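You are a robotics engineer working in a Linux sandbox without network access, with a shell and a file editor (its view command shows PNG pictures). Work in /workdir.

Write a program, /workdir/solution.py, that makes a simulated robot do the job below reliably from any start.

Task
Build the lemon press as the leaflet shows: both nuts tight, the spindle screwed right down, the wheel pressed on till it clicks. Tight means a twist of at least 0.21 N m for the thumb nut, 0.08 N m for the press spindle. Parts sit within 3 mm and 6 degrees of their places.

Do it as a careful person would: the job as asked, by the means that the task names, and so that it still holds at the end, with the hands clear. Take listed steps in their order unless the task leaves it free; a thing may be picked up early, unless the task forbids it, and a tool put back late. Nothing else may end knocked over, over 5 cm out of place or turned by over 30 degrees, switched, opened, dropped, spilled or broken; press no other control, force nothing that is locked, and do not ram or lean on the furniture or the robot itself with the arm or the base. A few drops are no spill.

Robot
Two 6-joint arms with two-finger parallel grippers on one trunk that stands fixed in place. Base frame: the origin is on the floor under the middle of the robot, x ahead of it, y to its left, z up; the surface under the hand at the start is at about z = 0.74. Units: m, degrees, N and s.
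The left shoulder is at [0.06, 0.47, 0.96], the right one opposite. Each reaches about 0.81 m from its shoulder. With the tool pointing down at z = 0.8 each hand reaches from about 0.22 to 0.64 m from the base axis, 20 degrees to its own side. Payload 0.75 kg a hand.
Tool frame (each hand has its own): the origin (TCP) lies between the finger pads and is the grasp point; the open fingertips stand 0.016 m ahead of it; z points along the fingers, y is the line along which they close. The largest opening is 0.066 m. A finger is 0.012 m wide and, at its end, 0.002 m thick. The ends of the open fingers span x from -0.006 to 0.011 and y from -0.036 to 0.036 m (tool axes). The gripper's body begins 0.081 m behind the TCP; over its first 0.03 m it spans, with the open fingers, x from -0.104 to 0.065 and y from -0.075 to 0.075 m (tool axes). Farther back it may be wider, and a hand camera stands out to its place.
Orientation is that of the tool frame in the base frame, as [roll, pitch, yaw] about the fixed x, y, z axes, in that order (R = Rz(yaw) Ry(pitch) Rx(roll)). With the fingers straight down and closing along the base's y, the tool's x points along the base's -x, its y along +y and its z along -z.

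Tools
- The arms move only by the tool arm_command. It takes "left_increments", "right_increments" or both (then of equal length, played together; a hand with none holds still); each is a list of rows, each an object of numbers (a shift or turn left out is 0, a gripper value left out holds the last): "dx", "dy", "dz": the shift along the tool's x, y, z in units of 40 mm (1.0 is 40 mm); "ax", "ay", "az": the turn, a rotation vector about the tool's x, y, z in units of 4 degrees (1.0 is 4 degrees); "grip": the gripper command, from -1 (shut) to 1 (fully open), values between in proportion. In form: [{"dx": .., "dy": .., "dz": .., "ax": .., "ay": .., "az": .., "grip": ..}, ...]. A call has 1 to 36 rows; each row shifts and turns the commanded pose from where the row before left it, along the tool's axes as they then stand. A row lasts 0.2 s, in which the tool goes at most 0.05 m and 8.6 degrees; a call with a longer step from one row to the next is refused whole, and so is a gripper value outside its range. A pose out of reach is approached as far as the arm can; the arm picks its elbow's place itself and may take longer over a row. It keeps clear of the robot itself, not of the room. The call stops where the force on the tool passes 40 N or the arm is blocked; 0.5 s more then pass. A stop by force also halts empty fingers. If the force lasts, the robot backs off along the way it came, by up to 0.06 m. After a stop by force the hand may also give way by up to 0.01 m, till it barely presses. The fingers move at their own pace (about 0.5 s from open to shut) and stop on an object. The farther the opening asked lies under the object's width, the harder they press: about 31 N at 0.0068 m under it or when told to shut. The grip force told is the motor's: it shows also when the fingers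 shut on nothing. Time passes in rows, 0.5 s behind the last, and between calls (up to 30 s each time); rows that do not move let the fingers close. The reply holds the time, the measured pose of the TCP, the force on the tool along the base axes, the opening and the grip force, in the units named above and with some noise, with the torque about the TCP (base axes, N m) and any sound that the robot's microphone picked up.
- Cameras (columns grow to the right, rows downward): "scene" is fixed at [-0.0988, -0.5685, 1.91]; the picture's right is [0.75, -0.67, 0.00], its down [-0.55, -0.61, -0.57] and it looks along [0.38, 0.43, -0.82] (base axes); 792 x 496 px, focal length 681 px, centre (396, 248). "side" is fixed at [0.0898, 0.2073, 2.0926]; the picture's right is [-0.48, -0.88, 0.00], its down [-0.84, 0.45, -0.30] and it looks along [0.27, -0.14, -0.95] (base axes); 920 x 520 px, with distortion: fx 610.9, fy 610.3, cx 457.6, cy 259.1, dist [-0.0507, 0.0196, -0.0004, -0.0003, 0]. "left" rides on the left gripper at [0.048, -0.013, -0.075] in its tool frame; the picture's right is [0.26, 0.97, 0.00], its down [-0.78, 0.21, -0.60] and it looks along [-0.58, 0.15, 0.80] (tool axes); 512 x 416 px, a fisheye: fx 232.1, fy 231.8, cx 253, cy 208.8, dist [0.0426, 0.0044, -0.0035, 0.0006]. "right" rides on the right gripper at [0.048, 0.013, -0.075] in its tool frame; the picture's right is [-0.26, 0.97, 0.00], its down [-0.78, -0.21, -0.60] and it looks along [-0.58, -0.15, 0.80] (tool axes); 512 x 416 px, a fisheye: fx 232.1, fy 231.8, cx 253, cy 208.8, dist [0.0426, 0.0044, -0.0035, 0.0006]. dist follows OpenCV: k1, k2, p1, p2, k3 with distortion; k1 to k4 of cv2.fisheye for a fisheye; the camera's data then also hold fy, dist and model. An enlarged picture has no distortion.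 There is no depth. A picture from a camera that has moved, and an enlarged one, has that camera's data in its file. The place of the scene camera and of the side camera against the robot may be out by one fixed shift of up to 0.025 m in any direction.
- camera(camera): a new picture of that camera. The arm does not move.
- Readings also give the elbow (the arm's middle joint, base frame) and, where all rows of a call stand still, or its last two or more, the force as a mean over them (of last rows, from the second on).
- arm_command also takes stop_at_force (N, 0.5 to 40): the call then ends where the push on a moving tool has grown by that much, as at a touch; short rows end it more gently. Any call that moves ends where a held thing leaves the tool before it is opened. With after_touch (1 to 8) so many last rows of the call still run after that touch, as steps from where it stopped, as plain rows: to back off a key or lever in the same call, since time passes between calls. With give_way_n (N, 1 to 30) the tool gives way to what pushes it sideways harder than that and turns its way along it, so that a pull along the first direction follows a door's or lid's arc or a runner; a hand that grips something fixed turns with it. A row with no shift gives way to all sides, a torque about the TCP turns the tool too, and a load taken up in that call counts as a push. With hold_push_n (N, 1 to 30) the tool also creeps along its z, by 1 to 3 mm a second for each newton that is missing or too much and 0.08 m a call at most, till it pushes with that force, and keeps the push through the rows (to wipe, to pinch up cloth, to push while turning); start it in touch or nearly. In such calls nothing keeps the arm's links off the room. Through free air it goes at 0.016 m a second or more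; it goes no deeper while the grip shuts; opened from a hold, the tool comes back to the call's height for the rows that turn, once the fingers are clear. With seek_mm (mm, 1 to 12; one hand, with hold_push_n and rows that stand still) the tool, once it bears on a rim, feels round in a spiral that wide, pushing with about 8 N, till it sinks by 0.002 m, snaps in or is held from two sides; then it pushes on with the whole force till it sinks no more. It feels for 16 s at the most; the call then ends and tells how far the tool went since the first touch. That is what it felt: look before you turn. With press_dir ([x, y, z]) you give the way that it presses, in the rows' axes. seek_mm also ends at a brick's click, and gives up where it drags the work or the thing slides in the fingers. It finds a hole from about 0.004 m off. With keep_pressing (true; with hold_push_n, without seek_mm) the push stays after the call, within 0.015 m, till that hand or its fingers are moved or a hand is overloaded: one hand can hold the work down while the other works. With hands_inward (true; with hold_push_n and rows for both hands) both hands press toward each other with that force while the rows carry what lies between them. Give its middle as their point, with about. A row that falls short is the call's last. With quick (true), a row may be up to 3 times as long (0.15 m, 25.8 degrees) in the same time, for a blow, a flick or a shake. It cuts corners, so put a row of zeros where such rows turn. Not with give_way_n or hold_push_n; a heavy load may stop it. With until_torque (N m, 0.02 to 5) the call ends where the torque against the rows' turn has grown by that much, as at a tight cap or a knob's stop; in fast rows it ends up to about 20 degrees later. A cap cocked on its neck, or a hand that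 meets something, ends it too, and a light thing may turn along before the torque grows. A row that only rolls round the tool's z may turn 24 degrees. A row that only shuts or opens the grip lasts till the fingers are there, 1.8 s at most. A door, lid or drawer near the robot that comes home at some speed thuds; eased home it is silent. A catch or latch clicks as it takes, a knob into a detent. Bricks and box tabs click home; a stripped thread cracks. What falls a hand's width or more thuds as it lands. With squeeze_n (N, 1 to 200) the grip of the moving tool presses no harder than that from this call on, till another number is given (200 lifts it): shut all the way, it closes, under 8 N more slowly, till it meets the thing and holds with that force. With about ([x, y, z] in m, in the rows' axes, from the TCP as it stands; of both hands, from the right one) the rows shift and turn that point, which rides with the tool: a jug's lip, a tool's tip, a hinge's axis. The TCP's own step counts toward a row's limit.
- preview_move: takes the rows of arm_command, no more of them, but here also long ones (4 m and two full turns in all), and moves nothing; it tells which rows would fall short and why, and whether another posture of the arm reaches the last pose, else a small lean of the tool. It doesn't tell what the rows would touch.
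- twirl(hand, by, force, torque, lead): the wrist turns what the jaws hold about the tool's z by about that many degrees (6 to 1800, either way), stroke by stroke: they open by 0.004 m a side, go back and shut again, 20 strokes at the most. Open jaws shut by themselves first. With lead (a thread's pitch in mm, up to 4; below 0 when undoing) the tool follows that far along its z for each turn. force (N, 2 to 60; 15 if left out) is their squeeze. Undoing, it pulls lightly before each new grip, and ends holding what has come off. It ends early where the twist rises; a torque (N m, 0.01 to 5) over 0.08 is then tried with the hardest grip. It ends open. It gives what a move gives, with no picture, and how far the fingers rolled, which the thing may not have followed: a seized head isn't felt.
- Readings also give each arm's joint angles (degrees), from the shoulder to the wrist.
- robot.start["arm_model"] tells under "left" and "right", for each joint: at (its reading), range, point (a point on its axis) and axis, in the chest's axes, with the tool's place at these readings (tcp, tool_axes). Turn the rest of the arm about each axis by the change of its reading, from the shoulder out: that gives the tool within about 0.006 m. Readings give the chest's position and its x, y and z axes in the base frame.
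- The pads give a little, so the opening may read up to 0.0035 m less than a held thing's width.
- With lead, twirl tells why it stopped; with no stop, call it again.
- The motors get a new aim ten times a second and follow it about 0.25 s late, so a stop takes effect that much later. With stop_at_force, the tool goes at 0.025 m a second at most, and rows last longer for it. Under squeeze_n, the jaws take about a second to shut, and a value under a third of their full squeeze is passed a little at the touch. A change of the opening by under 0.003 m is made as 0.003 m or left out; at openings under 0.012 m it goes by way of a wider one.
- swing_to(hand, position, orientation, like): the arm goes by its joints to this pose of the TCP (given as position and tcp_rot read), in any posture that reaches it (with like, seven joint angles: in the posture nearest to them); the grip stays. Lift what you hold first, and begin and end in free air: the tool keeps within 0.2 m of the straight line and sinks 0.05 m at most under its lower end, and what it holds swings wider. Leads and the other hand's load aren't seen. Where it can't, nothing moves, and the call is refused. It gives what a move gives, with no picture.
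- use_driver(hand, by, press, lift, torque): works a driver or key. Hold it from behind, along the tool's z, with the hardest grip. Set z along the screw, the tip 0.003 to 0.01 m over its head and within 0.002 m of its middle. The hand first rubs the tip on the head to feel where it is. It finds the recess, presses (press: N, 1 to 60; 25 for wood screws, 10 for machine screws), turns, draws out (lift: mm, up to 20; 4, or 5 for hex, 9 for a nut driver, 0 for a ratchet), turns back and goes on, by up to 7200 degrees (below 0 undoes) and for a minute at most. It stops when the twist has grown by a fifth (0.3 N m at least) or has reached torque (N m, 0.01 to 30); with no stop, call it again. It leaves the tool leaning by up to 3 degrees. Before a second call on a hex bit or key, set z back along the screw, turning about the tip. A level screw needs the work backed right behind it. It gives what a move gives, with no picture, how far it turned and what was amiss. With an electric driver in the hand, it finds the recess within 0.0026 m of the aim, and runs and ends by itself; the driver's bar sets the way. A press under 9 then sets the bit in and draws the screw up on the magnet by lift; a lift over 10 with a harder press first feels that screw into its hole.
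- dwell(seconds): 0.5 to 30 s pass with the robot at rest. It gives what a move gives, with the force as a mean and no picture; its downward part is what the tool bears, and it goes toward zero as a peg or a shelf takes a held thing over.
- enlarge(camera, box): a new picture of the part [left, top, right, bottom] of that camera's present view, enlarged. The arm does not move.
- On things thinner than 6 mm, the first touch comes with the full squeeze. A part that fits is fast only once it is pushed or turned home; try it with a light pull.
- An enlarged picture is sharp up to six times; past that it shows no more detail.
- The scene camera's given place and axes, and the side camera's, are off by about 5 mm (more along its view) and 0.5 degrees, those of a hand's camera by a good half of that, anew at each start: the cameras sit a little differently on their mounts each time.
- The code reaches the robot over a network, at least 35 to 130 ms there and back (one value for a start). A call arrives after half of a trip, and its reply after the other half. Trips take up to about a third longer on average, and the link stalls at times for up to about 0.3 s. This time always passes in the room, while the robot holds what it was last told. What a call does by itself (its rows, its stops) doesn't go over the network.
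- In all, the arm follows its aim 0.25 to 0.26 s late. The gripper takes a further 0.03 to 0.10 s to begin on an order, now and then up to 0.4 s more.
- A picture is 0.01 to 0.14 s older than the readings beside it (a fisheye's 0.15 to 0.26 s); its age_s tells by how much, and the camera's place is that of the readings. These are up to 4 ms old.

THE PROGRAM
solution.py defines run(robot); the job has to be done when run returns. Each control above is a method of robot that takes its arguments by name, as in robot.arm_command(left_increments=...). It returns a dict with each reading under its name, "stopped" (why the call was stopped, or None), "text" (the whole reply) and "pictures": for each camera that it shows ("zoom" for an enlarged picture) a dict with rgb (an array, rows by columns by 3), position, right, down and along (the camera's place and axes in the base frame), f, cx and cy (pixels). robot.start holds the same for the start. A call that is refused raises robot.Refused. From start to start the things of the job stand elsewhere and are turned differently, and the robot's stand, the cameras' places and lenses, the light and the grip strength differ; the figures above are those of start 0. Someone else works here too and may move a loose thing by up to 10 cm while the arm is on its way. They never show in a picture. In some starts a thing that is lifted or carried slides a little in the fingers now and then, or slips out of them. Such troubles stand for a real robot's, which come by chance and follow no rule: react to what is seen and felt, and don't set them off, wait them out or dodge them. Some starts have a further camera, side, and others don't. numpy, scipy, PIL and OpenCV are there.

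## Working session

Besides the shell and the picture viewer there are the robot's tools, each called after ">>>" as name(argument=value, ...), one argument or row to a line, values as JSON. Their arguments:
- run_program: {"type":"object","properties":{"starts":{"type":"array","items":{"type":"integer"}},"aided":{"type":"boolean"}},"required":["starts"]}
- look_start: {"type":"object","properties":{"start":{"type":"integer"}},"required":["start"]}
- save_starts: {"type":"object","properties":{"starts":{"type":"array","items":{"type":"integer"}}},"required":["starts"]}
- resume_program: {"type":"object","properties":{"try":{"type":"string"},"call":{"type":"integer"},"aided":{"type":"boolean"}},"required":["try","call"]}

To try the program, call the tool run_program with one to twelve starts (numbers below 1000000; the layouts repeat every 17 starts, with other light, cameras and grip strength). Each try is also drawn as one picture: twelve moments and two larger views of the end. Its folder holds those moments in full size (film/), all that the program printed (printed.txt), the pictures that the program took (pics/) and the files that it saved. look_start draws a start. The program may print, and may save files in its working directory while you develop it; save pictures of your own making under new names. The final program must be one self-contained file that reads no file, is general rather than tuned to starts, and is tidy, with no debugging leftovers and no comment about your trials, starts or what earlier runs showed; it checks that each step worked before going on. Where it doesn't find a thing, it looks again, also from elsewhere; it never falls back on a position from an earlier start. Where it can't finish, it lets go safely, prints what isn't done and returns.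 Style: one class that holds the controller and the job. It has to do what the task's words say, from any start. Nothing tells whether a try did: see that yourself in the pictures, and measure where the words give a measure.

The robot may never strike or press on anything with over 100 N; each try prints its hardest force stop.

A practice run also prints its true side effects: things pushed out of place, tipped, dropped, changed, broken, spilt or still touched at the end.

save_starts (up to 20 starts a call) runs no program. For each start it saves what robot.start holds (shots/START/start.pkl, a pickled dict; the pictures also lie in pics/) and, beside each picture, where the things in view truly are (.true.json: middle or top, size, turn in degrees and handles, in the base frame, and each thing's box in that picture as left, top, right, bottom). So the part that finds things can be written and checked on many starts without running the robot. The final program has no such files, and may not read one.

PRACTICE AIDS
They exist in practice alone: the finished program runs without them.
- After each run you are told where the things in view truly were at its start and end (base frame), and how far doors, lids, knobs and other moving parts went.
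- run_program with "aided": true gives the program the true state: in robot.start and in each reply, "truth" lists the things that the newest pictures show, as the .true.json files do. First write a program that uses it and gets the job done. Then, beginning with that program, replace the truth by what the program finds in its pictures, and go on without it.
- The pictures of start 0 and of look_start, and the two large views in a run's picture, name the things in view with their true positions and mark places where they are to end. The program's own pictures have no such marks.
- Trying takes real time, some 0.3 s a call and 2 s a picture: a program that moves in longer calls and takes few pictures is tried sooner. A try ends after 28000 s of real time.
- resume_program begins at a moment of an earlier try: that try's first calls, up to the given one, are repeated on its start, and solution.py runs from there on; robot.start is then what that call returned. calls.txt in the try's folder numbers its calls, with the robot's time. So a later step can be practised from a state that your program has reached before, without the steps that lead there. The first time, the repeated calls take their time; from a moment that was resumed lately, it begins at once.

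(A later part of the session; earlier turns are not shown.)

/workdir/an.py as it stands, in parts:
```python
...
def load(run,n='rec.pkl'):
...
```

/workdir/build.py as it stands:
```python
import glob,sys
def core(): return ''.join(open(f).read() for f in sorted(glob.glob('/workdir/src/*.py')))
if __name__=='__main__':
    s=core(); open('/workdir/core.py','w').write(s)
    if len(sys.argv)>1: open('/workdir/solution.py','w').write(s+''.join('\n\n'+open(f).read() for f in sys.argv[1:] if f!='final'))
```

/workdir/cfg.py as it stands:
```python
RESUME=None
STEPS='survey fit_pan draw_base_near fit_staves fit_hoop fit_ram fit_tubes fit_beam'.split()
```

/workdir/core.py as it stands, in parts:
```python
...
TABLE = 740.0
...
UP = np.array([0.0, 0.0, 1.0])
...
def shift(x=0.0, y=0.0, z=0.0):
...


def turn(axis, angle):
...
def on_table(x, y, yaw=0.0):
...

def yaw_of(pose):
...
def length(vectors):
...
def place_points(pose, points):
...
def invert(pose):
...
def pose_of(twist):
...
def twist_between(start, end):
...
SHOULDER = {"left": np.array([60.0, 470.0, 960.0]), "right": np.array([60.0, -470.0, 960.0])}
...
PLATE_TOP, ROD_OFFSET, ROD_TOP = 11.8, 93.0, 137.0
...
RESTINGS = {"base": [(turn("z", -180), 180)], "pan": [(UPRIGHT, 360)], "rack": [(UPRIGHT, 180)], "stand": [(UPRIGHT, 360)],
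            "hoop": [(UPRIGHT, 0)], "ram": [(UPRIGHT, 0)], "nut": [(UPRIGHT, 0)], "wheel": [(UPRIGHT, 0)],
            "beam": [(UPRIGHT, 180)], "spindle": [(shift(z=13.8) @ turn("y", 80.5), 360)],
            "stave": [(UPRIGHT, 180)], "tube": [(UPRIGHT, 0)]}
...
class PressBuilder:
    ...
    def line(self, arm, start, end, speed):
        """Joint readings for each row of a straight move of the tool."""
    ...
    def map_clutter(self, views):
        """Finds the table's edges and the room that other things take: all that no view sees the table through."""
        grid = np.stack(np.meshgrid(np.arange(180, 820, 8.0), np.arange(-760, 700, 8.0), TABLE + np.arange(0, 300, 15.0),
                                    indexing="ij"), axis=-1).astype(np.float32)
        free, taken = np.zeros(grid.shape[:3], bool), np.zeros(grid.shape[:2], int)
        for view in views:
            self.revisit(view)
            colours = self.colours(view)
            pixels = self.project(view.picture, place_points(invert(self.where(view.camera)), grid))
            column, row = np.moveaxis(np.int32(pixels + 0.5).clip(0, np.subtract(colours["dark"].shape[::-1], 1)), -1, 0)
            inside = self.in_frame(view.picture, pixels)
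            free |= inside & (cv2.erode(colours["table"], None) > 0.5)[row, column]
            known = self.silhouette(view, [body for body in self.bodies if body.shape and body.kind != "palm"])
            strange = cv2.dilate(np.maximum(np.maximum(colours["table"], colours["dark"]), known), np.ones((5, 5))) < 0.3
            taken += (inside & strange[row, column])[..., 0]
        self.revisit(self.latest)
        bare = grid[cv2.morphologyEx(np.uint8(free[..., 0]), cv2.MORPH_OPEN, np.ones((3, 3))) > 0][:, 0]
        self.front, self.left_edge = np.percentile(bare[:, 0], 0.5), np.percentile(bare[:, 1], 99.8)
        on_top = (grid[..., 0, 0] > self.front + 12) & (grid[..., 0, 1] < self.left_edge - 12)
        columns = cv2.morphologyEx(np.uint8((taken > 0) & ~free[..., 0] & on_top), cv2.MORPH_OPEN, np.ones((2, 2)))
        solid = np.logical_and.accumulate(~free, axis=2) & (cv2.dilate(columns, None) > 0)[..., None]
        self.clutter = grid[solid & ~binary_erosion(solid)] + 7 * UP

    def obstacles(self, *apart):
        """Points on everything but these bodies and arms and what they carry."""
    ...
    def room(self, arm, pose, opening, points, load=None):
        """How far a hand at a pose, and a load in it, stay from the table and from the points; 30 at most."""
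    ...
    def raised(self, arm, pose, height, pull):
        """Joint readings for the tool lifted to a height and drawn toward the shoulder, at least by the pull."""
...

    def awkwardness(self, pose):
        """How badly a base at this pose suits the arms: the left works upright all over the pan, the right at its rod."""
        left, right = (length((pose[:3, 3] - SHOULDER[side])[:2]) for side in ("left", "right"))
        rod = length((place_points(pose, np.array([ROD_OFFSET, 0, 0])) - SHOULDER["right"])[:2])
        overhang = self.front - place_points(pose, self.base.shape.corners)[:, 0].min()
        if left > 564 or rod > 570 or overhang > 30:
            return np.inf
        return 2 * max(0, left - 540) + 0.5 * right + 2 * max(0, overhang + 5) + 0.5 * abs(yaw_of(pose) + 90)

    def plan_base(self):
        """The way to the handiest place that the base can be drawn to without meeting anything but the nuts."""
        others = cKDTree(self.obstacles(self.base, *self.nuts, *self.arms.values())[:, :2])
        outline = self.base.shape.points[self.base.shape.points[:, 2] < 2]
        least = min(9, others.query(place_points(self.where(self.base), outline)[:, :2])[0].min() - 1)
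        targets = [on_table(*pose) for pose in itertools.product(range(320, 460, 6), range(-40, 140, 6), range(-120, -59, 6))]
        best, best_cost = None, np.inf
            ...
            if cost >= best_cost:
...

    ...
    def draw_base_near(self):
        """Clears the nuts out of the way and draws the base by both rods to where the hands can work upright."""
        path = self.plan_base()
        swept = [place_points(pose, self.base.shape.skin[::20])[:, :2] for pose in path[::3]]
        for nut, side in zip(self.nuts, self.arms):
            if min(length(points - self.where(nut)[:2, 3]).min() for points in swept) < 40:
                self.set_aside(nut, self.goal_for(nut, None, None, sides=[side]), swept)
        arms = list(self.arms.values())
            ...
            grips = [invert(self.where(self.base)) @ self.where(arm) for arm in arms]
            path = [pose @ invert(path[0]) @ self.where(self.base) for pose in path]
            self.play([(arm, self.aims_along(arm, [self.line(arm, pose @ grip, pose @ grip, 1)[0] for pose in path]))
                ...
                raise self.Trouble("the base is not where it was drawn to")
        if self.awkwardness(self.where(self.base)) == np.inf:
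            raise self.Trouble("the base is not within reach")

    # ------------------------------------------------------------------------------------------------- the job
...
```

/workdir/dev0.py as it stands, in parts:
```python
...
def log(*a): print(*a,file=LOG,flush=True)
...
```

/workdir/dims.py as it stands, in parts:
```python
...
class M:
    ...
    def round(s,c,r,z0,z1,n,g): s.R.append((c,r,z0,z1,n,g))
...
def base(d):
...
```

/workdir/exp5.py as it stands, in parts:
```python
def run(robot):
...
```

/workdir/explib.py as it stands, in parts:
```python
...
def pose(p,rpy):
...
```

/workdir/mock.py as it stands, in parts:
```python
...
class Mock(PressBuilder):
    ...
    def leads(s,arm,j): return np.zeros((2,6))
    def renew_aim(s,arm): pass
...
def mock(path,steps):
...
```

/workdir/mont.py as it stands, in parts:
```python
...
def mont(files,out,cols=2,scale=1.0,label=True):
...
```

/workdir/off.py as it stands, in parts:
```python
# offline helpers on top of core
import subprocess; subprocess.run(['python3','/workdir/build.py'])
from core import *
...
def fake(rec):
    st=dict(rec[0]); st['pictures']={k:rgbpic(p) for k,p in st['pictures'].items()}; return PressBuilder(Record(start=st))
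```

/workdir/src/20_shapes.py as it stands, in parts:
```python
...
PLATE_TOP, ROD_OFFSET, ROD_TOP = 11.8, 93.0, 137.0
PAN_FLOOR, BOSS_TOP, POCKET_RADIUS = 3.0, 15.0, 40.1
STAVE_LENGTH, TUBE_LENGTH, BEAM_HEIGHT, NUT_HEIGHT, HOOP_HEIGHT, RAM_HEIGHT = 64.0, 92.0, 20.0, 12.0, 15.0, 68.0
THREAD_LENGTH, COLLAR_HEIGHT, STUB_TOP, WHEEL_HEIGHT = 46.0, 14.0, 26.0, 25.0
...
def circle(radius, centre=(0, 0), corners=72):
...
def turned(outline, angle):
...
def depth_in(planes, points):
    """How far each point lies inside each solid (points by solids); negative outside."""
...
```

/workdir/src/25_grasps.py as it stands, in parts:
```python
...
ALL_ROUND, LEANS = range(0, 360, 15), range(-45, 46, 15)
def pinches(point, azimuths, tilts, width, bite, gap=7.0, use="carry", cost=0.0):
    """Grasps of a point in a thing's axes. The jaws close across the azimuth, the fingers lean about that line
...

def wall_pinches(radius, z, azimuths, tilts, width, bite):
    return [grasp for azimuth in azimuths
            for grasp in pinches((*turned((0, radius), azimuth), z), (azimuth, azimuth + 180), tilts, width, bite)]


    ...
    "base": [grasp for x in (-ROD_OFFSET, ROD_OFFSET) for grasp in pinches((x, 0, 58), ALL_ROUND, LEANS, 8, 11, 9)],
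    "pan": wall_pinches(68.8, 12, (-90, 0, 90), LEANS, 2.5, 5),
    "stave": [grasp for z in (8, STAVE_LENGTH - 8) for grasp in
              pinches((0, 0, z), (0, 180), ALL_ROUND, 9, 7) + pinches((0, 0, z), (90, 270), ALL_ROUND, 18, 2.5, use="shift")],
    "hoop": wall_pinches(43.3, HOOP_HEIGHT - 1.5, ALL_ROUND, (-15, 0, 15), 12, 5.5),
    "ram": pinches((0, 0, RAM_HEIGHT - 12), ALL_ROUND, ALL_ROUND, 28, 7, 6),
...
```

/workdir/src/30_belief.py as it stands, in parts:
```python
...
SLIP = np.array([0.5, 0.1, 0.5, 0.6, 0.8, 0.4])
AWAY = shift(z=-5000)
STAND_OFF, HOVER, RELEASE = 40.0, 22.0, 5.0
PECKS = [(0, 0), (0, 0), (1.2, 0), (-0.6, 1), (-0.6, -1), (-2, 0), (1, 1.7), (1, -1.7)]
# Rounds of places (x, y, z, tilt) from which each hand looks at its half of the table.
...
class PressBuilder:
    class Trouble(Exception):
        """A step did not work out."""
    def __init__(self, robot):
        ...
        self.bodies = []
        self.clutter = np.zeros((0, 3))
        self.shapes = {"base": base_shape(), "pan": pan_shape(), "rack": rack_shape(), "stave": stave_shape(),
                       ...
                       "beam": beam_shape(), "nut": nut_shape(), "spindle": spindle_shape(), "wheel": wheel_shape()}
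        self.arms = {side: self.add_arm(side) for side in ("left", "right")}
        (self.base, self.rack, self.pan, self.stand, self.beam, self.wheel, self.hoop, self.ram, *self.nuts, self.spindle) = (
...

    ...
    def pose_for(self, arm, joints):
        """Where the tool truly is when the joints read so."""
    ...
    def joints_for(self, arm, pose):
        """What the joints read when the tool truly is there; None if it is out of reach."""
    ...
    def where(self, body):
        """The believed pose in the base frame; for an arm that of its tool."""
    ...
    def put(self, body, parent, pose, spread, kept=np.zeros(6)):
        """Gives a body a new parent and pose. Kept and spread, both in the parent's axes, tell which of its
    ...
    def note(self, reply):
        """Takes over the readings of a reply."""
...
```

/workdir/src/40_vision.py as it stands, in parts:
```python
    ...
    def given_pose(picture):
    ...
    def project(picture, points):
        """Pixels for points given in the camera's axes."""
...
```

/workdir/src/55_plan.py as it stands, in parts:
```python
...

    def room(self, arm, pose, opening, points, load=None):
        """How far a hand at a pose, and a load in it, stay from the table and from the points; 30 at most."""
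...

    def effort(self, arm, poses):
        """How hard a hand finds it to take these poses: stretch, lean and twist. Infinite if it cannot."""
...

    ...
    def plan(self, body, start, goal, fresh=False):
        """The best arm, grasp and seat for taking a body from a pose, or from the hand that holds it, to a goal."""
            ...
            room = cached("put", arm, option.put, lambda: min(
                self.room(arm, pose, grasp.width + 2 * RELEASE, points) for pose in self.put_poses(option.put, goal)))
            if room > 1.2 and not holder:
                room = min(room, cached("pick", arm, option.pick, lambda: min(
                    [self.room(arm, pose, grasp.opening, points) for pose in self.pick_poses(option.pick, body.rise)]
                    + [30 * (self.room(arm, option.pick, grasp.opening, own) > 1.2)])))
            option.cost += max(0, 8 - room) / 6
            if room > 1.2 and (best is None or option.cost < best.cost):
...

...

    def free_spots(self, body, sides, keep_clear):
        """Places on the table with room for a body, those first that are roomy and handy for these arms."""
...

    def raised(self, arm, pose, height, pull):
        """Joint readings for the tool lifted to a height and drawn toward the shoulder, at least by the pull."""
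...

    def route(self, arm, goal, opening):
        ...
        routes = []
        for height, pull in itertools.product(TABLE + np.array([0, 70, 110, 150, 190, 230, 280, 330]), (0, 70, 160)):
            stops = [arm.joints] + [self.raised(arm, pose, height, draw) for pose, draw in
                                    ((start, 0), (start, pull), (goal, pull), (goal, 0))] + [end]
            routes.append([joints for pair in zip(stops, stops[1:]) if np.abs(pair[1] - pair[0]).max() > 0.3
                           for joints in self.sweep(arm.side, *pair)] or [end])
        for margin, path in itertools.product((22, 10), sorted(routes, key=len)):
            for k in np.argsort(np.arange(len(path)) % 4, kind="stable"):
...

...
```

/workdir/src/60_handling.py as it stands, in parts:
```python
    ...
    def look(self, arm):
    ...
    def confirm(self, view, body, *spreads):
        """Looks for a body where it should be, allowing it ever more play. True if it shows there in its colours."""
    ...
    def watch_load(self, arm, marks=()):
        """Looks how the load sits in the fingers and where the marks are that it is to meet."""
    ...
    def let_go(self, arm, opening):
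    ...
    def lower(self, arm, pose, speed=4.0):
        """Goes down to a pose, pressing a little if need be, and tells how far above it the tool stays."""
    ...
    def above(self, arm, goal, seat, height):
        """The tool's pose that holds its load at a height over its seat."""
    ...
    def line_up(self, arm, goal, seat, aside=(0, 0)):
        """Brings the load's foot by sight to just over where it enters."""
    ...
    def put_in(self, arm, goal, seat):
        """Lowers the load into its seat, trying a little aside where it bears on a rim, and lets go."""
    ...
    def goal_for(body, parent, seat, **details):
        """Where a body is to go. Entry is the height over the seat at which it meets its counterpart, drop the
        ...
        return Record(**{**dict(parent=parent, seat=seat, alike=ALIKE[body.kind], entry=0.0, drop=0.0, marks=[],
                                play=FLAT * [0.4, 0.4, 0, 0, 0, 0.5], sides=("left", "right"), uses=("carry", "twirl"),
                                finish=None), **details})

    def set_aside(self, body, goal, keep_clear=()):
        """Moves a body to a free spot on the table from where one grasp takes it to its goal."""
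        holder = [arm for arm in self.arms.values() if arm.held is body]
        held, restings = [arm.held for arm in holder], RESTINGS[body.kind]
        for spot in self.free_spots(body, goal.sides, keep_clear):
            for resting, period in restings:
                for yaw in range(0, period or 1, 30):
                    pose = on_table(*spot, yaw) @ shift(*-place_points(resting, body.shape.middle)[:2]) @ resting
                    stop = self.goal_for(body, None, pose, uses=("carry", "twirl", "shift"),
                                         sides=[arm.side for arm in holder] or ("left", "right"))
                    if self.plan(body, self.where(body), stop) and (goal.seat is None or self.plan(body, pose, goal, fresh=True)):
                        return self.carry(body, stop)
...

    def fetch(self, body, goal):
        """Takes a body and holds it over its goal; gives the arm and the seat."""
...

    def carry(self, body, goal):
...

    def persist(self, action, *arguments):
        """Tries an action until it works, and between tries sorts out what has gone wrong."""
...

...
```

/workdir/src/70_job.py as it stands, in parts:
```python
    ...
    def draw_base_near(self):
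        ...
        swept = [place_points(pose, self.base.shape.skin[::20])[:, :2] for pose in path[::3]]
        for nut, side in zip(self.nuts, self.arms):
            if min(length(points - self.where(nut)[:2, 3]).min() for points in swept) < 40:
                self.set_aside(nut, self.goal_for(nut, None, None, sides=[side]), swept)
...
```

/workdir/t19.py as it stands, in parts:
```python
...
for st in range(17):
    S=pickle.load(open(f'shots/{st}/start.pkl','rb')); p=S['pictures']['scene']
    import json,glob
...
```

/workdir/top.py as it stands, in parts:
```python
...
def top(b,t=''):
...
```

View /workdir/v/a.png

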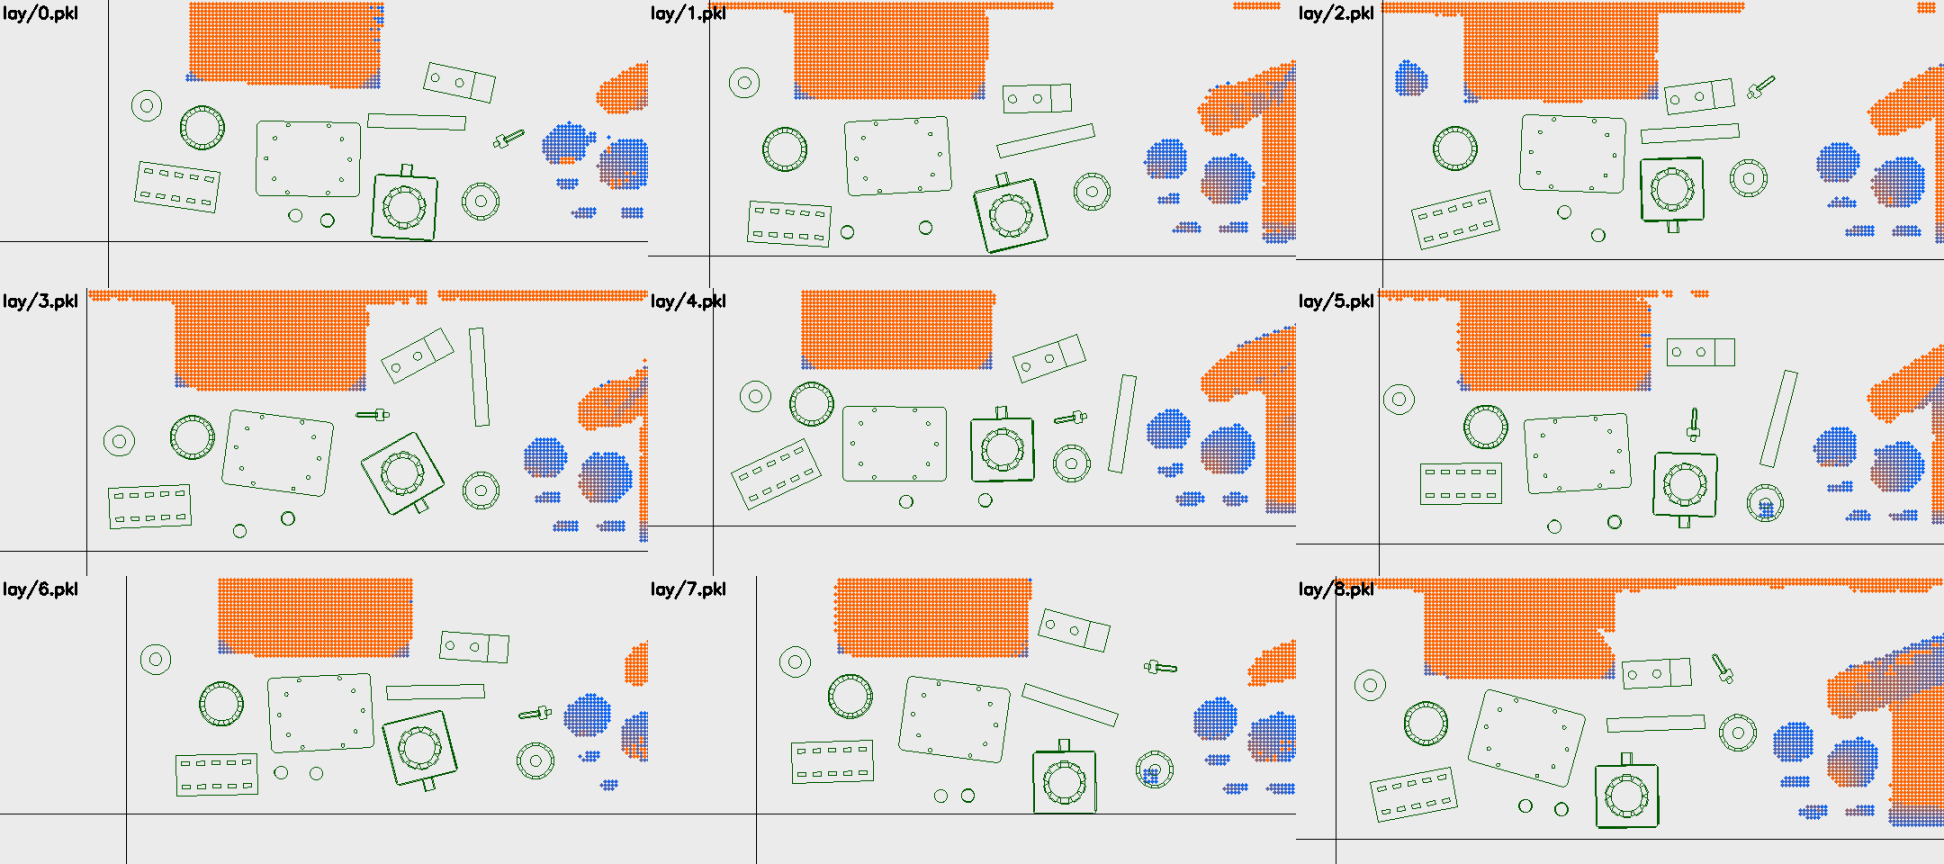

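```bash
cd /workdir && python3 - <<'EOF'
p='/workdir/src/55_plan.py'; s=open(p).read()
s=s.replace('''        columns = cv2.morphologyEx(np.uint8((taken > 0) & ~free[..., 0] & on_top), cv2.MORPH_OPEN, np.ones((2, 2)))
''','''        apart = cKDTree(self.obstacles(*self.arms.values())[:, :2]).query(grid[..., 0, :2])[0] > 14
        columns = cv2.morphologyEx(np.uint8((taken > 0) & ~free[..., 0] & on_top & apart), cv2.MORPH_OPEN, np.ones((2, 2)))
''').replace("self.front, self.left_edge = np.percentile(bare[:, 0], 0.5),","self.front, self.left_edge = np.percentile(bare[:, 0], 0.5) - 6,")
open(p,'w').write(s)
import pickle,numpy as np,glob
import subprocess; subprocess.run(['python3','build.py'])
from core import *
for f in glob.glob('lay/*.pkl'):
    d=pickle.load(open(f,'rb')); w=d['wheel'].pose[:2,3]; d['clutter']=d['clutter'][length(d['clutter'][:,:2]-w)>50]; d['front']-=6
    if f.endswith('1.pkl'): d['spindle'].pose=on_table(690,-179,-101)@RESTINGS['spindle'][0][0]
    if f.endswith('2.pkl'): d['ram'].pose=on_table(639,417); d['clutter']=d['clutter'][length(d['clutter'][:,:2]-[650,417])>70]
    pickle.dump(d,open(f,'wb'))
EOF
export OMP_NUM_THREADS=1 OPENBLAS_NUM_THREADS=1; (python3 mock.py lay/[0-4].pkl > v/o1.txt 2>&1 & sleep 1; python3 mock.py lay/[5-8].pkl > v/o2.txt 2>&1; wait); cat v/o1.txt v/o2.txt
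```

```text
0.pkl t0 looks0 cpu0 TROUBLE no hand can take the pan where it belongs
1.pkl t0 looks0 cpu2 TROUBLE no hand can take the pan where it belongs
2.pkl t426 looks114 cpu21 panR45>45 nutL0>0t nutR15>15t BASE(326,2,-90;front 238) sstaveL15>15 sssssssshoopL0>0 ramL15>15 tubeR30>30 tubeR15>15 beamR0>0
3.pkl t70 looks18 cpu10 panR0>0t panR45>45 nutL0>0t nutR30 TROUBLE there is no clear way for the hand
4.pkl t33 looks9 cpu3 panR15>15t panL45 TROUBLE there is no clear way for the hand
5.pkl t430 looks114 cpu26 panR45>45 nutL0>0t nutR0>0t BASE(338,8,-90;front 246) sssssssssshoopL0>0 ramL0>0 tubeR30>30 tubeR30>30 beamR0>0
6.pkl t28 looks9 cpu2 panR0>0t panR45 TROUBLE there is no clear way for the hand
7.pkl t431 looks114 cpu21 panR45>45 nutL0>0t nutR0>0t BASE(374,32,-90;front 286) sstaveL15>15 sssssssshoopL0>0 ramL15>15 tubeR45>45 tubeR30>30 beamR15>15
8.pkl t33 looks9 cpu4 panR0>0t panL45 TROUBLE there is no clear way for the hand
```

```bash
cd /workdir && cat > t22.py <<'EOF'
from off import *
ims=[]
for st in (0,7,5):
  S=pickle.load(open(f'shots/{st}/start.pkl','rb')); p=S['pictures']['scene']
  for z in (740,790,835):
    X,Y=np.meshgrid(np.arange(350,-150,-2.),np.arange(620,-660,-2.),indexing='ij'); P=np.stack([X,Y,X*0+z],-1)
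    u=PressBuilder.project(p,place_points(invert(PressBuilder.given_pose(p)),P)).astype(np.float32)
    im=cv2.remap(p['rgb'][...,::-1],u,None,cv2.INTER_LINEAR); im=np.clip(255*(im/255.)**.55,0,255).astype(np.uint8)
    px=lambda x,y:(int((620-y)/2),int((350-x)/2))
    for y in(470,-470): cv2.circle(im,px(60,y),3,(0,255,255),1)
    for x in range(0,350,50): cv2.line(im,px(x,15),px(x,-15),(0,0,255),1); cv2.putText(im,str(x),px(x,-20),0,.35,(0,255,0))
    cv2.putText(im,f'{st} z{z} cam {np.round(p["position"],1)}',(3,20),0,.5,(0,255,0),1); ims.append(im)
mont(ims,'v/a.png',3,.85)
EOF
python3 t22.py
```

```text
(no output)
```

View /workdir/v/a.png

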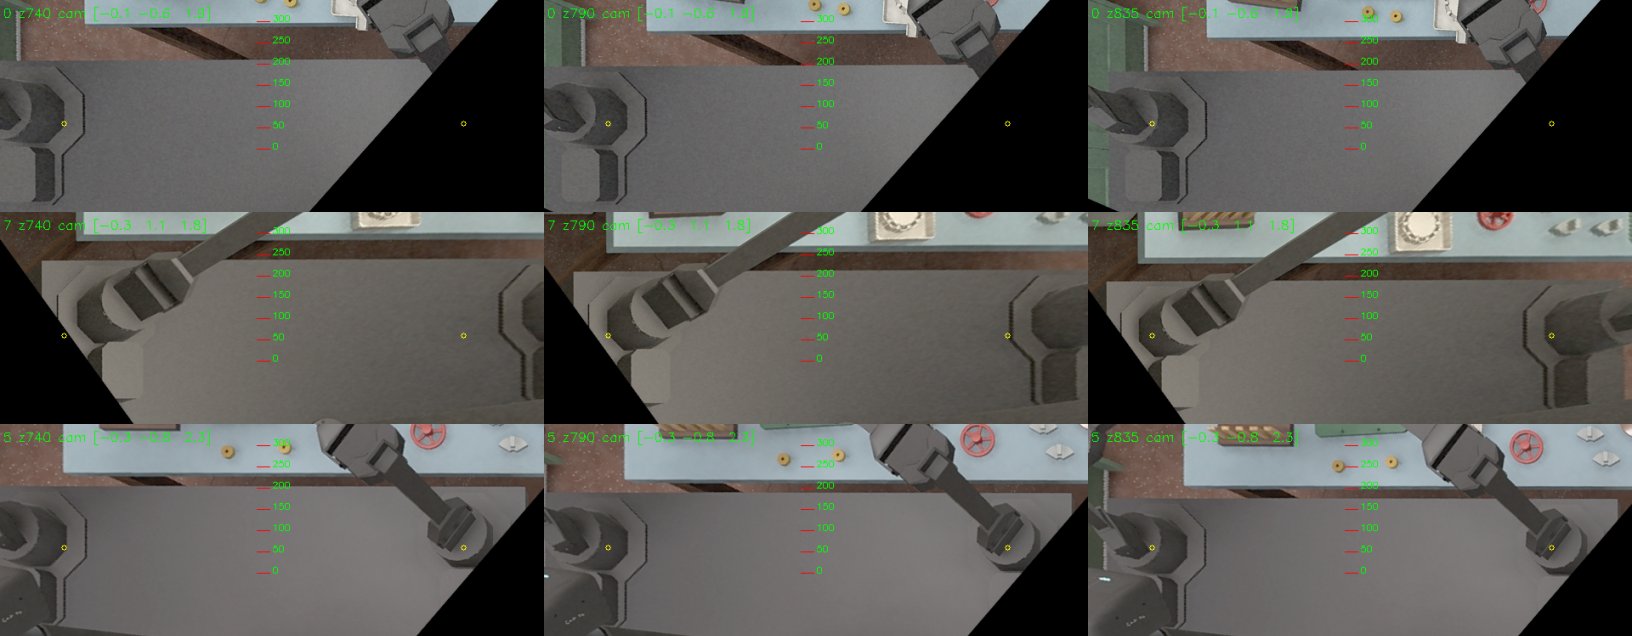

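```bash
cd /workdir && python3 - <<'EOF'
p='/workdir/src/30_belief.py'; s=open(p).read()
s=s.replace("self.clutter = np.zeros((0, 3))","self.clutter = PLATFORM")
s=s.replace("AWAY = shift(z=-5000)\n","AWAY = shift(z=-5000)\nPLATFORM = np.array([(x, y, z) for y in range(-620, 621, 10) for x, z in ((185, 800), (185, 820), (185, 840), (160, 840), (130, 840))], float)\n")
open(p,'w').write(s)
p='/workdir/src/55_plan.py'; s=open(p).read()
s=s.replace("self.clutter = grid[solid & ~binary_erosion(solid)] + 7 * UP","self.clutter = np.vstack([PLATFORM, grid[solid & ~binary_erosion(solid)] + 7 * UP])")
open(p,'w').write(s)
p='/workdir/src/70_job.py'; s=open(p).read()
a=s.index('    def awkwardness'); b=s.index('    def plan_base')
s=s[:a]+'''    def awkwardness(self, pose):
        """How badly a base at this pose suits the arms: the left works upright all over the pan, the right at its rod."""
        left, right = (length((pose[:3, 3] - SHOULDER[side])[:2]) for side in ("left", "right"))
        rod = length((place_points(pose, np.array([ROD_OFFSET, 0, 0])) - SHOULDER["right"])[:2])
        overhang = self.front - place_points(pose, self.base.shape.corners[:12])[:, 0].min()
        return (2 * max(0, left - 535) + 0.5 * max(0, right - 570) + 2 * max(0, overhang + 8) + 0.5 * abs(yaw_of(pose) + 90)
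                + 10 * (max(0, left - 562) + max(0, rod - 565) + max(0, overhang - 25)))

'''+s[b:]
s=s.replace("range(-40, 140, 6)","range(-40, 170, 6)")
s=s.replace('''        path = self.plan_base()
        swept = [place_points(pose, self.base.shape.skin[::20])[:, :2] for pose in path[::3]]
''','''        path = self.plan_base()
        if self.awkwardness(self.where(self.base)) < self.awkwardness(path[-1]) + 22:
            return
        swept = [place_points(pose, self.base.shape.skin[::20])[:, :2] for pose in path[::3] + [on_table(self.front + 95, 10, 90)]]
''')
s=s.replace('''        if self.awkwardness(self.where(self.base)) == np.inf:
            raise self.Trouble("the base is not within reach")
''','''        if self.awkwardness(self.where(self.base)) > self.awkwardness(path[-1]) + 30:
            raise self.Trouble("the base has not come along")
''').replace("path = [pose @ invert(path[0]) @ self.where(self.base) for pose in path]","path = [pose @ pose_of(share * twist_between(path[0], self.where(self.base))) for pose, share in zip(path, np.linspace(1, 0, len(path)))]")
open(p,'w').write(s)
import pickle,numpy as np,glob
import subprocess; subprocess.run(['python3','build.py'])
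from core import *
for f in glob.glob('lay/*.pkl'):
    d=pickle.load(open(f,'rb')); d['clutter']=np.vstack([PLATFORM,d['clutter']]); pickle.dump(d,open(f,'wb'))
EOF
cat > cfg.py <<'EOF'
RESUME=None
STEPS='survey draw_base_near fit_pan draw_base_near fit_staves fit_hoop fit_ram fit_tubes fit_beam'.split()
EOF
cat > m2.sh <<'EOF'
export OMP_NUM_THREADS=1 OPENBLAS_NUM_THREADS=1; python3 build.py; A=("$@"); h=$(( (${#A[@]}+1)/2 ))
(python3 mock.py "${A[@]:0:$h}" > v/o1.txt 2>&1 & sleep 1; python3 mock.py "${A[@]:$h}" > v/o2.txt 2>&1; wait); cat v/o1.txt v/o2.txt
EOF
bash m2.sh lay/[0-8].pkl
```

```text
0.pkl t422 looks114 cpu22 nutL0>0t nutR0>0t BASE(368,32,-90;front 278) panR15>15 BASE(368,32,-90;front 278) sssssssssshoopL0>0 ramL0>0 tubeR45>45 tubeR15>15 beamR15>15
1.pkl t24 looks6 cpu9 nutL0>0t TROUBLE no hand can take the nut where it belongs
2.pkl t427 looks114 cpu24 nutL0>0t nutR15>15t BASE(332,56,-90;front 238) panR15>15 BASE(332,56,-90;front 238) sstaveL15>15 sssssssshoopL0>0 ramL15>15 tubeR45>45 tubeR15>15 beamR15>15
3.pkl t24 looks6 cpu8 nutL0>0t nutR30 TROUBLE there is no clear way for the hand
4.pkl t82 looks18 cpu6 nutL15>15t nutR15>15t BASE(374,92,-90;front 286) TROUBLE no hand can take the pan where it belongs
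5.pkl t427 looks114 cpu26 nutL0>0t nutR0>0t BASE(338,26,-90;front 246) panR15>15 BASE(338,26,-90;front 246) sssssssssshoopL0>0 ramL0>0 tubeR30>30 tubeR30>30 beamR15>15
6.pkl t431 looks114 cpu22 nutL15>15t nutR15>15t BASE(350,-16,-90;front 286) panR0>0 BASE(350,-16,-90;front 286) staveL15>15 staveL15>15 sssssstaveL15>15 staveL30>30 staveL15>15 hoopL0>0 ramL15>15 tubeR30>30 tubeR15>15 beamR0>0
7.pkl t426 looks114 cpu24 nutL0>0t nutR0>0t BASE(374,38,-90;front 286) panR15>15 BASE(374,38,-90;front 286) sstaveL15>15 sssssssshoopL0>0 ramL15>15 tubeR45>45 tubeR30>30 beamR15>15
8.pkl t487 looks120 cpu28 nutL0>0t nutR30>30t BASE(320,139,-90;front 230) panL0>0 BASE(326,8,-90;front 230) sssssssssshoopL0>0 ramL0>0 tubeR30>30 tubeR30>30 beamR0>0
```

```bash
cd /workdir && cat > t23.py <<'EOF'
from mock import *
from top import top
np.set_printoptions(precision=1,suppress=True)
ims=[]
for st in (1,3,4):
    fs=Mock.free_spots; S=[]
    def f(s,*a): r=fs(s,*a); S.append(r); return r
    Mock.free_spots=f; rt=Mock.route; G=[]
    def g(s,*a): G.append(a); return rt(s,*a)
    Mock.route=g
    b,t=mock(f'lay/{st}.pkl',['draw_base_near','fit_pan']); print(t,np.array(S[-1]).tolist()); Mock.free_spots=fs; Mock.route=rt
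    im=top(b,str(st))
    for p in S[-1]: cv2.circle(im,(int((680-p[1])/2),int((820-p[0])/2)),3,(0,0,255),-1)
    ims.append(im)
    if st==3:
        arm,goal,op=G[-1]; print(b.where(arm),goal,arm.joints,b.joints_for(arm,goal)); pts=b.obstacles(arm)
        for h in (0,70,150,230):
            print(h,[round(b.room(arm,b.pose_for(arm,b.raised(arm,p,740+h,0)),op,pts,arm.held),1) for p in (b.where(arm),goal)])
mont(ims,'v/a.png',2,1)
EOF
python3 t23.py
```

```text
t24 looks6 cpu8 nutL0>0t TROUBLE no hand can take the nut where it belongs [[556.0, -380.0], [568.0, -428.0], [580.0, -476.0], [484.0, -368.0], [604.0, -392.0], [616.0, -440.0], [604.0, -344.0], [628.0, -488.0], [448.0, -236.0], [436.0, -380.0]]
t24 looks6 cpu8 nutL0>0t nutR30 TROUBLE there is no clear way for the hand [[564.0, -476.0], [564.0, -536.0], [528.0, -308.0], [468.0, -332.0], [564.0, -272.0], [612.0, -476.0], [612.0, -524.0], [516.0, -464.0], [456.0, -428.0], [624.0, -572.0]]
[[ -1.    0.3   0.  567.1]
 [  0.3   1.   -0.  351.2]
 [ -0.    0.   -1.  800.2]
 [  0.    0.    0.    1. ]] [[  -0.9    0.4    0.   250. ]
 [   0.4    0.9   -0.   376. ]
 [  -0.     0.    -1.  1010. ]
 [   0.     0.     0.     1. ]] [12.6 43.8 72.7 -1.  63.6 -3.2] [ 25.9 -27.6 126.1  -1.   81.5  -1.4]
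0 [np.float64(9.9), 30.0]
70 [np.float64(9.9), 30.0]
150 [np.float64(9.9), 30.0]
230 [30.0, 30.0]
t82 looks18 cpu6 nutL15>15t nutR15>15t BASE(374,92,-90;front 286) TROUBLE no hand can take the pan where it belongs []
```

View /workdir/v/a.png

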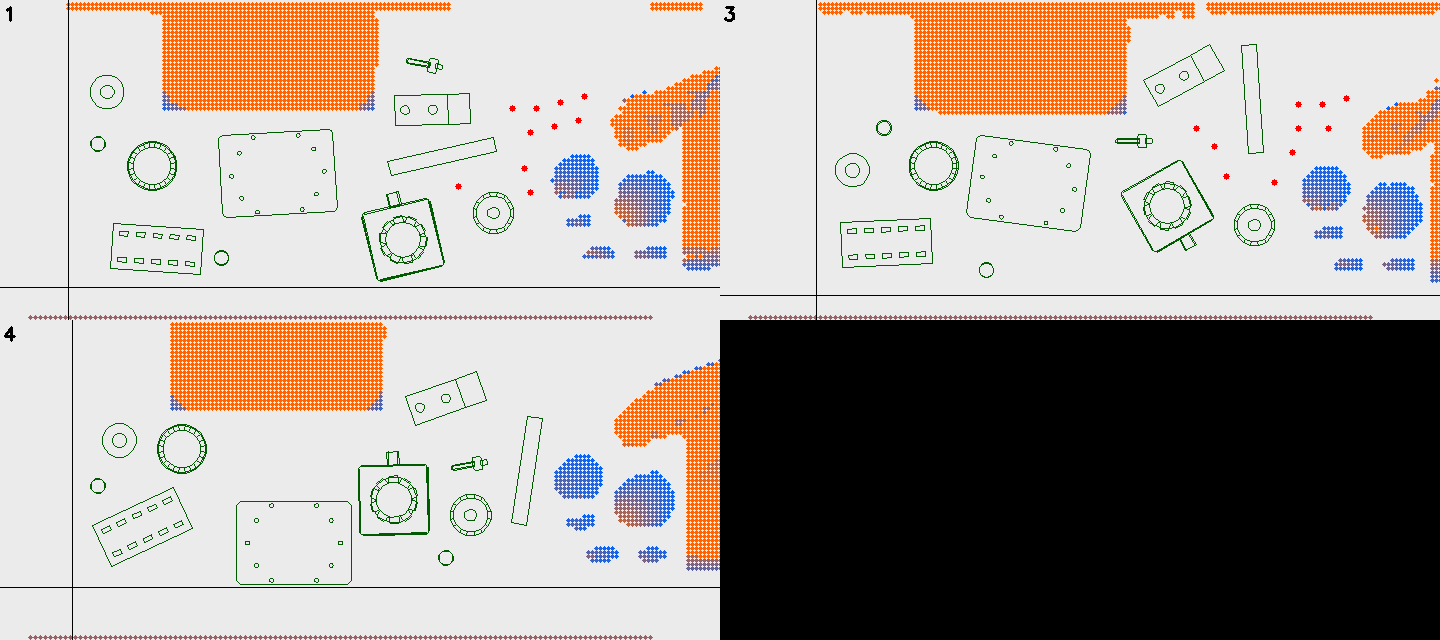

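```bash
cd /workdir && python3 - <<'EOF'
p='/workdir/src/25_grasps.py'; s=open(p).read()
s=s.replace('''def wall_pinches(radius, z, azimuths, tilts, width, bite):
    return [grasp for azimuth in azimuths
            for grasp in pinches((*turned((0, radius), azimuth), z), (azimuth, azimuth + 180), tilts, width, bite)]
''','''def wall_pinches(point, azimuths, tilts, width, bite, cost=0.0):
    """Grasps of a wall that runs round a thing's z, at a point turned by each azimuth."""
    return [grasp for azimuth in azimuths for grasp in
            pinches(place_points(turn("z", azimuth), np.array(point)), (azimuth, azimuth + 180), tilts, width, bite, cost=cost)]
''')
s=s.replace('''wall_pinches(68.8, 12, (-90, 0, 90), LEANS, 2.5, 5),''','''(wall_pinches((0, 68.8, 12), (-90, 0, 90), LEANS, 2.5, 5)
            + [grasp for x in (-35, 35) for grasp in wall_pinches((x, 68.8, 12), (0, 90, 180, 270), LEANS, 2.5, 5, 1.0)]),''')
s=s.replace("wall_pinches(43.3, HOOP_HEIGHT - 1.5, ALL_ROUND","wall_pinches((0, 43.3, HOOP_HEIGHT - 1.5), ALL_ROUND")
open(p,'w').write(s)
p='/workdir/src/55_plan.py'; s=open(p).read()
a=s.index('    def room('); b=s.index('    def effort(')
s=s[:a]+'''    def room(self, arm, pose, opening, points, load=None, grazing=False):
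        """How far a hand at a pose, and a load in it, stay from the table and from the points; 30 at most.
        Fingers that are allowed to graze need only just clear the table."""
        parts = [(arm.palm, pose)] + [(finger, pose @ shift(y=sign * opening / 2)) for sign, finger in zip((-1, 1), arm.fingers)]
        least = 30.0
        for part, at in parts + ([(load, pose @ load.pose)] if load else []):
            shape = part.shape
            height = (shape.corners @ at[2, :3]).min() + at[2, 3] - TABLE
            least = min(least, 12 * (height - 1) if grazing and part.kind == "finger" else height)
            near = points[np.abs((points - at[:3, 3]) @ at[:3, 2] - shape.middle[2]) < shape.half[2] + least]
            near = place_points(invert(at), near)
            gaps = (np.abs(near - shape.middle) - shape.half).max(axis=1)
            least = min(least, gaps.min(initial=30) if part is load else -depth_in(shape.planes, near[gaps < least]).max(initial=-30))
        return least

'''+s[b:]
s=s.replace("self.room(arm, pose, grasp.width + 2 * RELEASE, points) for","self.room(arm, pose, grasp.width + 2 * RELEASE, points, grazing=True) for")
s=s.replace("[self.room(arm, pose, grasp.opening, points) for","[self.room(arm, pose, grasp.opening, points, grazing=True) for")
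s=s.replace("option.cost += max(0, 8 - room) / 6","option.cost += max(0, 7 - room) / 6 + max(0, 18 - room) / 60")
a=s.index('    def free_spots('); b=s.index('    def raised(')
s=s[:a]+'''    def free_poses(self, body, sides, keep_clear):
        """Poses in which a body has room on the table, those first that are roomy and handy for these arms."""
        spots = np.array(list(itertools.product(np.arange(self.front, 640, 12), np.arange(-620, self.left_edge, 12))))
        others = cKDTree(np.vstack([self.obstacles(body, *self.arms.values())[:, :2], *keep_clear]))

        def spare(points):
            return np.minimum(others.query(points)[0], np.minimum(points[:, 0] - self.front, self.left_edge - points[:, 1]) + 8)

        room = spare(spots) - body.shape.half[:2].min()
        cost = np.maximum(0, 45 - room) + sum(np.abs(length(spots - SHOULDER[side][:2]) - 420).clip(70) for side in sides) / 3
        tried = []
        for spot in spots[np.argsort(cost)][room[np.argsort(cost)] > 9]:
            if len(tried) < 8 and all(length(spot - other) > 40 for other in tried):
                poses = [on_table(*spot, yaw) @ shift(*-place_points(resting, body.shape.middle)[:2]) @ resting
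                         for resting, period in RESTINGS[body.kind] for yaw in range(0, period or 1, 30)]
                poses = [pose for pose in poses if spare(place_points(pose, body.shape.skin[::5])[:, :2]).min() > 9]
                tried += [spot] * bool(poses)
                yield from poses

'''+s[b:]
s=s.replace('''        for height, pull in itertools.product(TABLE + np.array([0, 70, 110, 150, 190, 230, 280, 330]), (0, 70, 160)):
            stops = [arm.joints] + [self.raised(arm, pose, height, draw) for pose, draw in
                                    ((start, 0), (start, pull), (goal, pull), (goal, 0))] + [end]
''','''        for height, (slant, pull) in itertools.product(TABLE + np.array([0, 70, 110, 150, 190, 230, 280, 330]),
                                                       ((0, 0), (0, 70), (30, 30), (70, 70), (0, 160), (30, 160))):
            stops = [arm.joints] + [self.raised(arm, pose, height, draw) for pose, draw in
                                    ((start, slant), (start, pull), (goal, pull), (goal, slant))] + [end]
''').replace("itertools.product((22, 10), sorted","itertools.product((22, 12, 5), sorted")
open(p,'w').write(s)
p='/workdir/src/60_handling.py'; s=open(p).read()
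a=s.index('    def set_aside('); b=s.index('    def fetch(')
s=s[:a]+'''    def set_aside(self, body, goal, keep_clear=()):
        """Moves a body to a free spot on the table from where one grasp takes it to its goal, if it has one."""
        holder = [arm.side for arm in self.arms.values() if arm.held is body]
        for sides in (goal.sides, BOTH, *([side] for side in BOTH)):
            for pose in self.free_poses(body, sides, keep_clear):
                stop = self.goal_for(body, None, pose, uses=("carry", "twirl", "shift"), sides=holder or BOTH)
                if self.plan(body, self.where(body), stop) and (goal.seat is None or self.plan(body, pose, goal, fresh=True)):
                    return self.carry(body, stop)
        raise self.Trouble(f"no hand can take the {body.kind} where it belongs")

'''+s[b:]
s=s.replace('sides=("left", "right")','sides=BOTH')
open(p,'w').write(s)
p='/workdir/src/30_belief.py'; s=open(p).read()
s=s.replace("AWAY = shift",'BOTH = ("left", "right")\nAWAY = shift').replace('for side in ("left", "right")}','for side in BOTH}')
open(p,'w').write(s)
p='/workdir/src/70_job.py'; s=open(p).read()
s=s.replace("        for nut, side in zip(self.nuts, self.arms):\n            if min","        self.nuts.sort(key=lambda nut: -self.where(nut)[1, 3])\n        for nut, side in zip(self.nuts, BOTH):\n            if min")
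s+='''    def twirl(self, arm, degrees, pitch, torque):
        """Screws what the fingers hold or stand round; they end open."""
        reply = self.note(self.robot.twirl(hand=arm.side, by=degrees, force=15, torque=torque, lead=pitch))
        arm.aim, arm.aim_known = arm.joints + self.leads(arm, arm.joints).mean(axis=0), False
        return reply

    def screw_on(self, arm, goal, seat):
        body = arm.held
        self.line_up(arm, goal, seat)
        short = self.lower(arm, self.above(arm, goal, seat, goal.entry - 4))
        self.watch_load(arm, goal.marks)
        for _ in range(4):
            reply = self.twirl(arm, 720, goal.pitch, goal.torque)
            log(reply["text"], self.where(arm)[:3, 3])
            self.look(arm)
            if reply["stopped"]:
                break
        self.put(body, goal.parent, invert(self.where(goal.parent)) @ self.where(body), [0.3, 0.3, 2, 0.2, 0.2, 0])
        self.renew_aim(arm)
        self.let_go(arm, arm.grasp.opening)
        self.confirm(self.look(arm), body)
        log(body.pose[:3, 3], seat[:3, 3])

    def fit_nuts(self):
        height = PLATE_TOP + TUBE_LENGTH + BEAM_HEIGHT
        for nut, x in zip(self.nuts, (-ROD_OFFSET, ROD_OFFSET)):
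            self.persist(self.carry, nut, self.goal_for(nut, self.base, shift(x, 0, height), entry=ROD_TOP - height, uses=["twirl"],
                                                        marks=[self.base, self.beam], finish=self.screw_on, pitch=2, torque=0.3))

    def offer(self, arm, goal, seat):
        """The load stays where it is, for the other hand to take."""

    def fit_spindle(self):
        spindle, height = self.spindle, PLATE_TOP + BOSS_TOP + RAM_HEIGHT + THREAD_LENGTH
        goal = self.goal_for(spindle, self.base, shift(z=height), entry=PLATE_TOP + TUBE_LENGTH + BEAM_HEIGHT + THREAD_LENGTH - height,
                             uses=["twirl"], marks=[self.base, self.beam], finish=self.screw_on, pitch=4, torque=0.15)
        middle = self.where(self.base)[:3, 3]
        meeting = shift(middle[0], 0, TABLE + 205) @ turn("x", -45)
        self.persist(self.carry, spindle, self.goal_for(spindle, None, meeting, uses=["offer"], sides=["right"], finish=self.offer))
        self.persist(self.carry, spindle, goal)

    def fit_wheel(self):
        self.persist(self.carry, self.wheel, self.goal_for(self.wheel, self.spindle, shift(z=COLLAR_HEIGHT), entry=STUB_TOP - COLLAR_HEIGHT,
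                                                           marks=[self.base, self.beam, self.spindle]))

'''
open(p,'w').write(s)
s=open('mock.py').read()
s=s.replace("    def persist(","    def screw_on(s,arm,goal,seat): s.put_in(arm,goal,seat)\n    def persist(")
open('mock.py','w').write(s)
EOF
cat > cfg.py <<'EOF'
RESUME=None
STEPS='survey draw_base_near fit_pan draw_base_near fit_staves fit_hoop fit_ram fit_tubes fit_beam fit_nuts fit_spindle fit_wheel'.split()
EOF
bash m2.sh lay/[0-8].pkl
```

```text
0.pkl t478 looks130 cpu46 nutL0>0t nutR0>0t BASE(368,32,-90;front 278) panR15>15 BASE(368,32,-90;front 278) sssssssssshoopL0>0 ramL0>0 tubeR45>45 tubeR15>15 beamR15>15 nutL0>0 nutR0>0 spindleR6 TROUBLE no hand can take the spindle where it belongs
1.pkl t520 looks132 cpu211 nutL0>0t nutR15>15t BASE(338,98,-90;front 246) panR0>0 BASE(338,14,-90;front 246) sssssssssshoopL0>0 ramL0>0 tubeR30>30 tubeR15>15 beamR0>0 nutL0>0 nutR0>0 TROUBLE no hand can take the spindle where it belongs
2.pkl t476 looks130 cpu46 nutL0>0t nutR0>0t BASE(332,56,-90;front 238) panR15>15 BASE(332,56,-90;front 238) sssssssssshoopL0>0 ramL15>15 tubeR45>45 tubeR15>15 beamR15>15 nutL0>0 nutR0>0 spindleR6 TROUBLE no hand can take the spindle where it belongs
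3.pkl t484 looks130 cpu47 nutL0>0t nutR0>0t BASE(326,8,-90;front 230) panR0>0 BASE(326,8,-90;front 230) sssssssssshoopL0>0 ramL0>0 tubeR30>30 tubeR30>30 beamR0>0 nutL0>0 nutR0>0 spindleR6 TROUBLE no hand can take the spindle where it belongs
4.pkl t532 looks142 cpu45 nutL0>0t nutR0>0t BASE(374,92,-90;front 286) panR0>0t panR15>15 BASE(380,44,-90;front 286) sssssssssshoopL0>0 ramL0>0 tubeR45>45 tubeR30>30 beamR15>15 nutL0>0 nutR0>0 spindleR6 TROUBLE no hand can take the spindle where it belongs
5.pkl t477 looks130 cpu46 nutL0>0t nutR0>0t BASE(338,26,-90;front 246) panR15>15 BASE(338,26,-90;front 246) sssssssssshoopL0>0 ramL0>0 tubeR30>30 tubeR30>30 beamR15>15 nutL0>0 nutR0>0 spindleR7 TROUBLE no hand can take the spindle where it belongs
6.pkl t484 looks130 cpu37 nutL0>0t nutR0>0t BASE(350,-16,-90;front 286) panR0>0 BASE(350,-16,-90;front 286) staveL15>15 staveL15>15 sssssstaveL15>15 staveL30>30 staveL15>15 hoopL0>0 ramL15>15 tubeR30>30 tubeR15>15 beamR0>0 nutL0>0 nutR0>0 spindleR6 TROUBLE no hand can take the spindle where it belongs
7.pkl t480 looks130 cpu36 nutL0>0t nutR0>0t BASE(374,38,-90;front 286) panR15>15 BASE(374,38,-90;front 286) sssssssssshoopL0>0 ramL15>15 tubeR45>45 tubeR30>30 beamR15>15 nutL0>0 nutR0>0 spindleR6 TROUBLE no hand can take the spindle where it belongs
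8.pkl t539 looks136 cpu57 nutL0>0t nutR15>15t BASE(320,139,-90;front 230) panL0>0 BASE(326,8,-90;front 230) sssssssssshoopL0>0 ramL0>0 tubeR30>30 tubeR30>30 beamR0>0 nutL0>0 nutR0>0 spindleR6 TROUBLE no hand can take the spindle where it belongs
```

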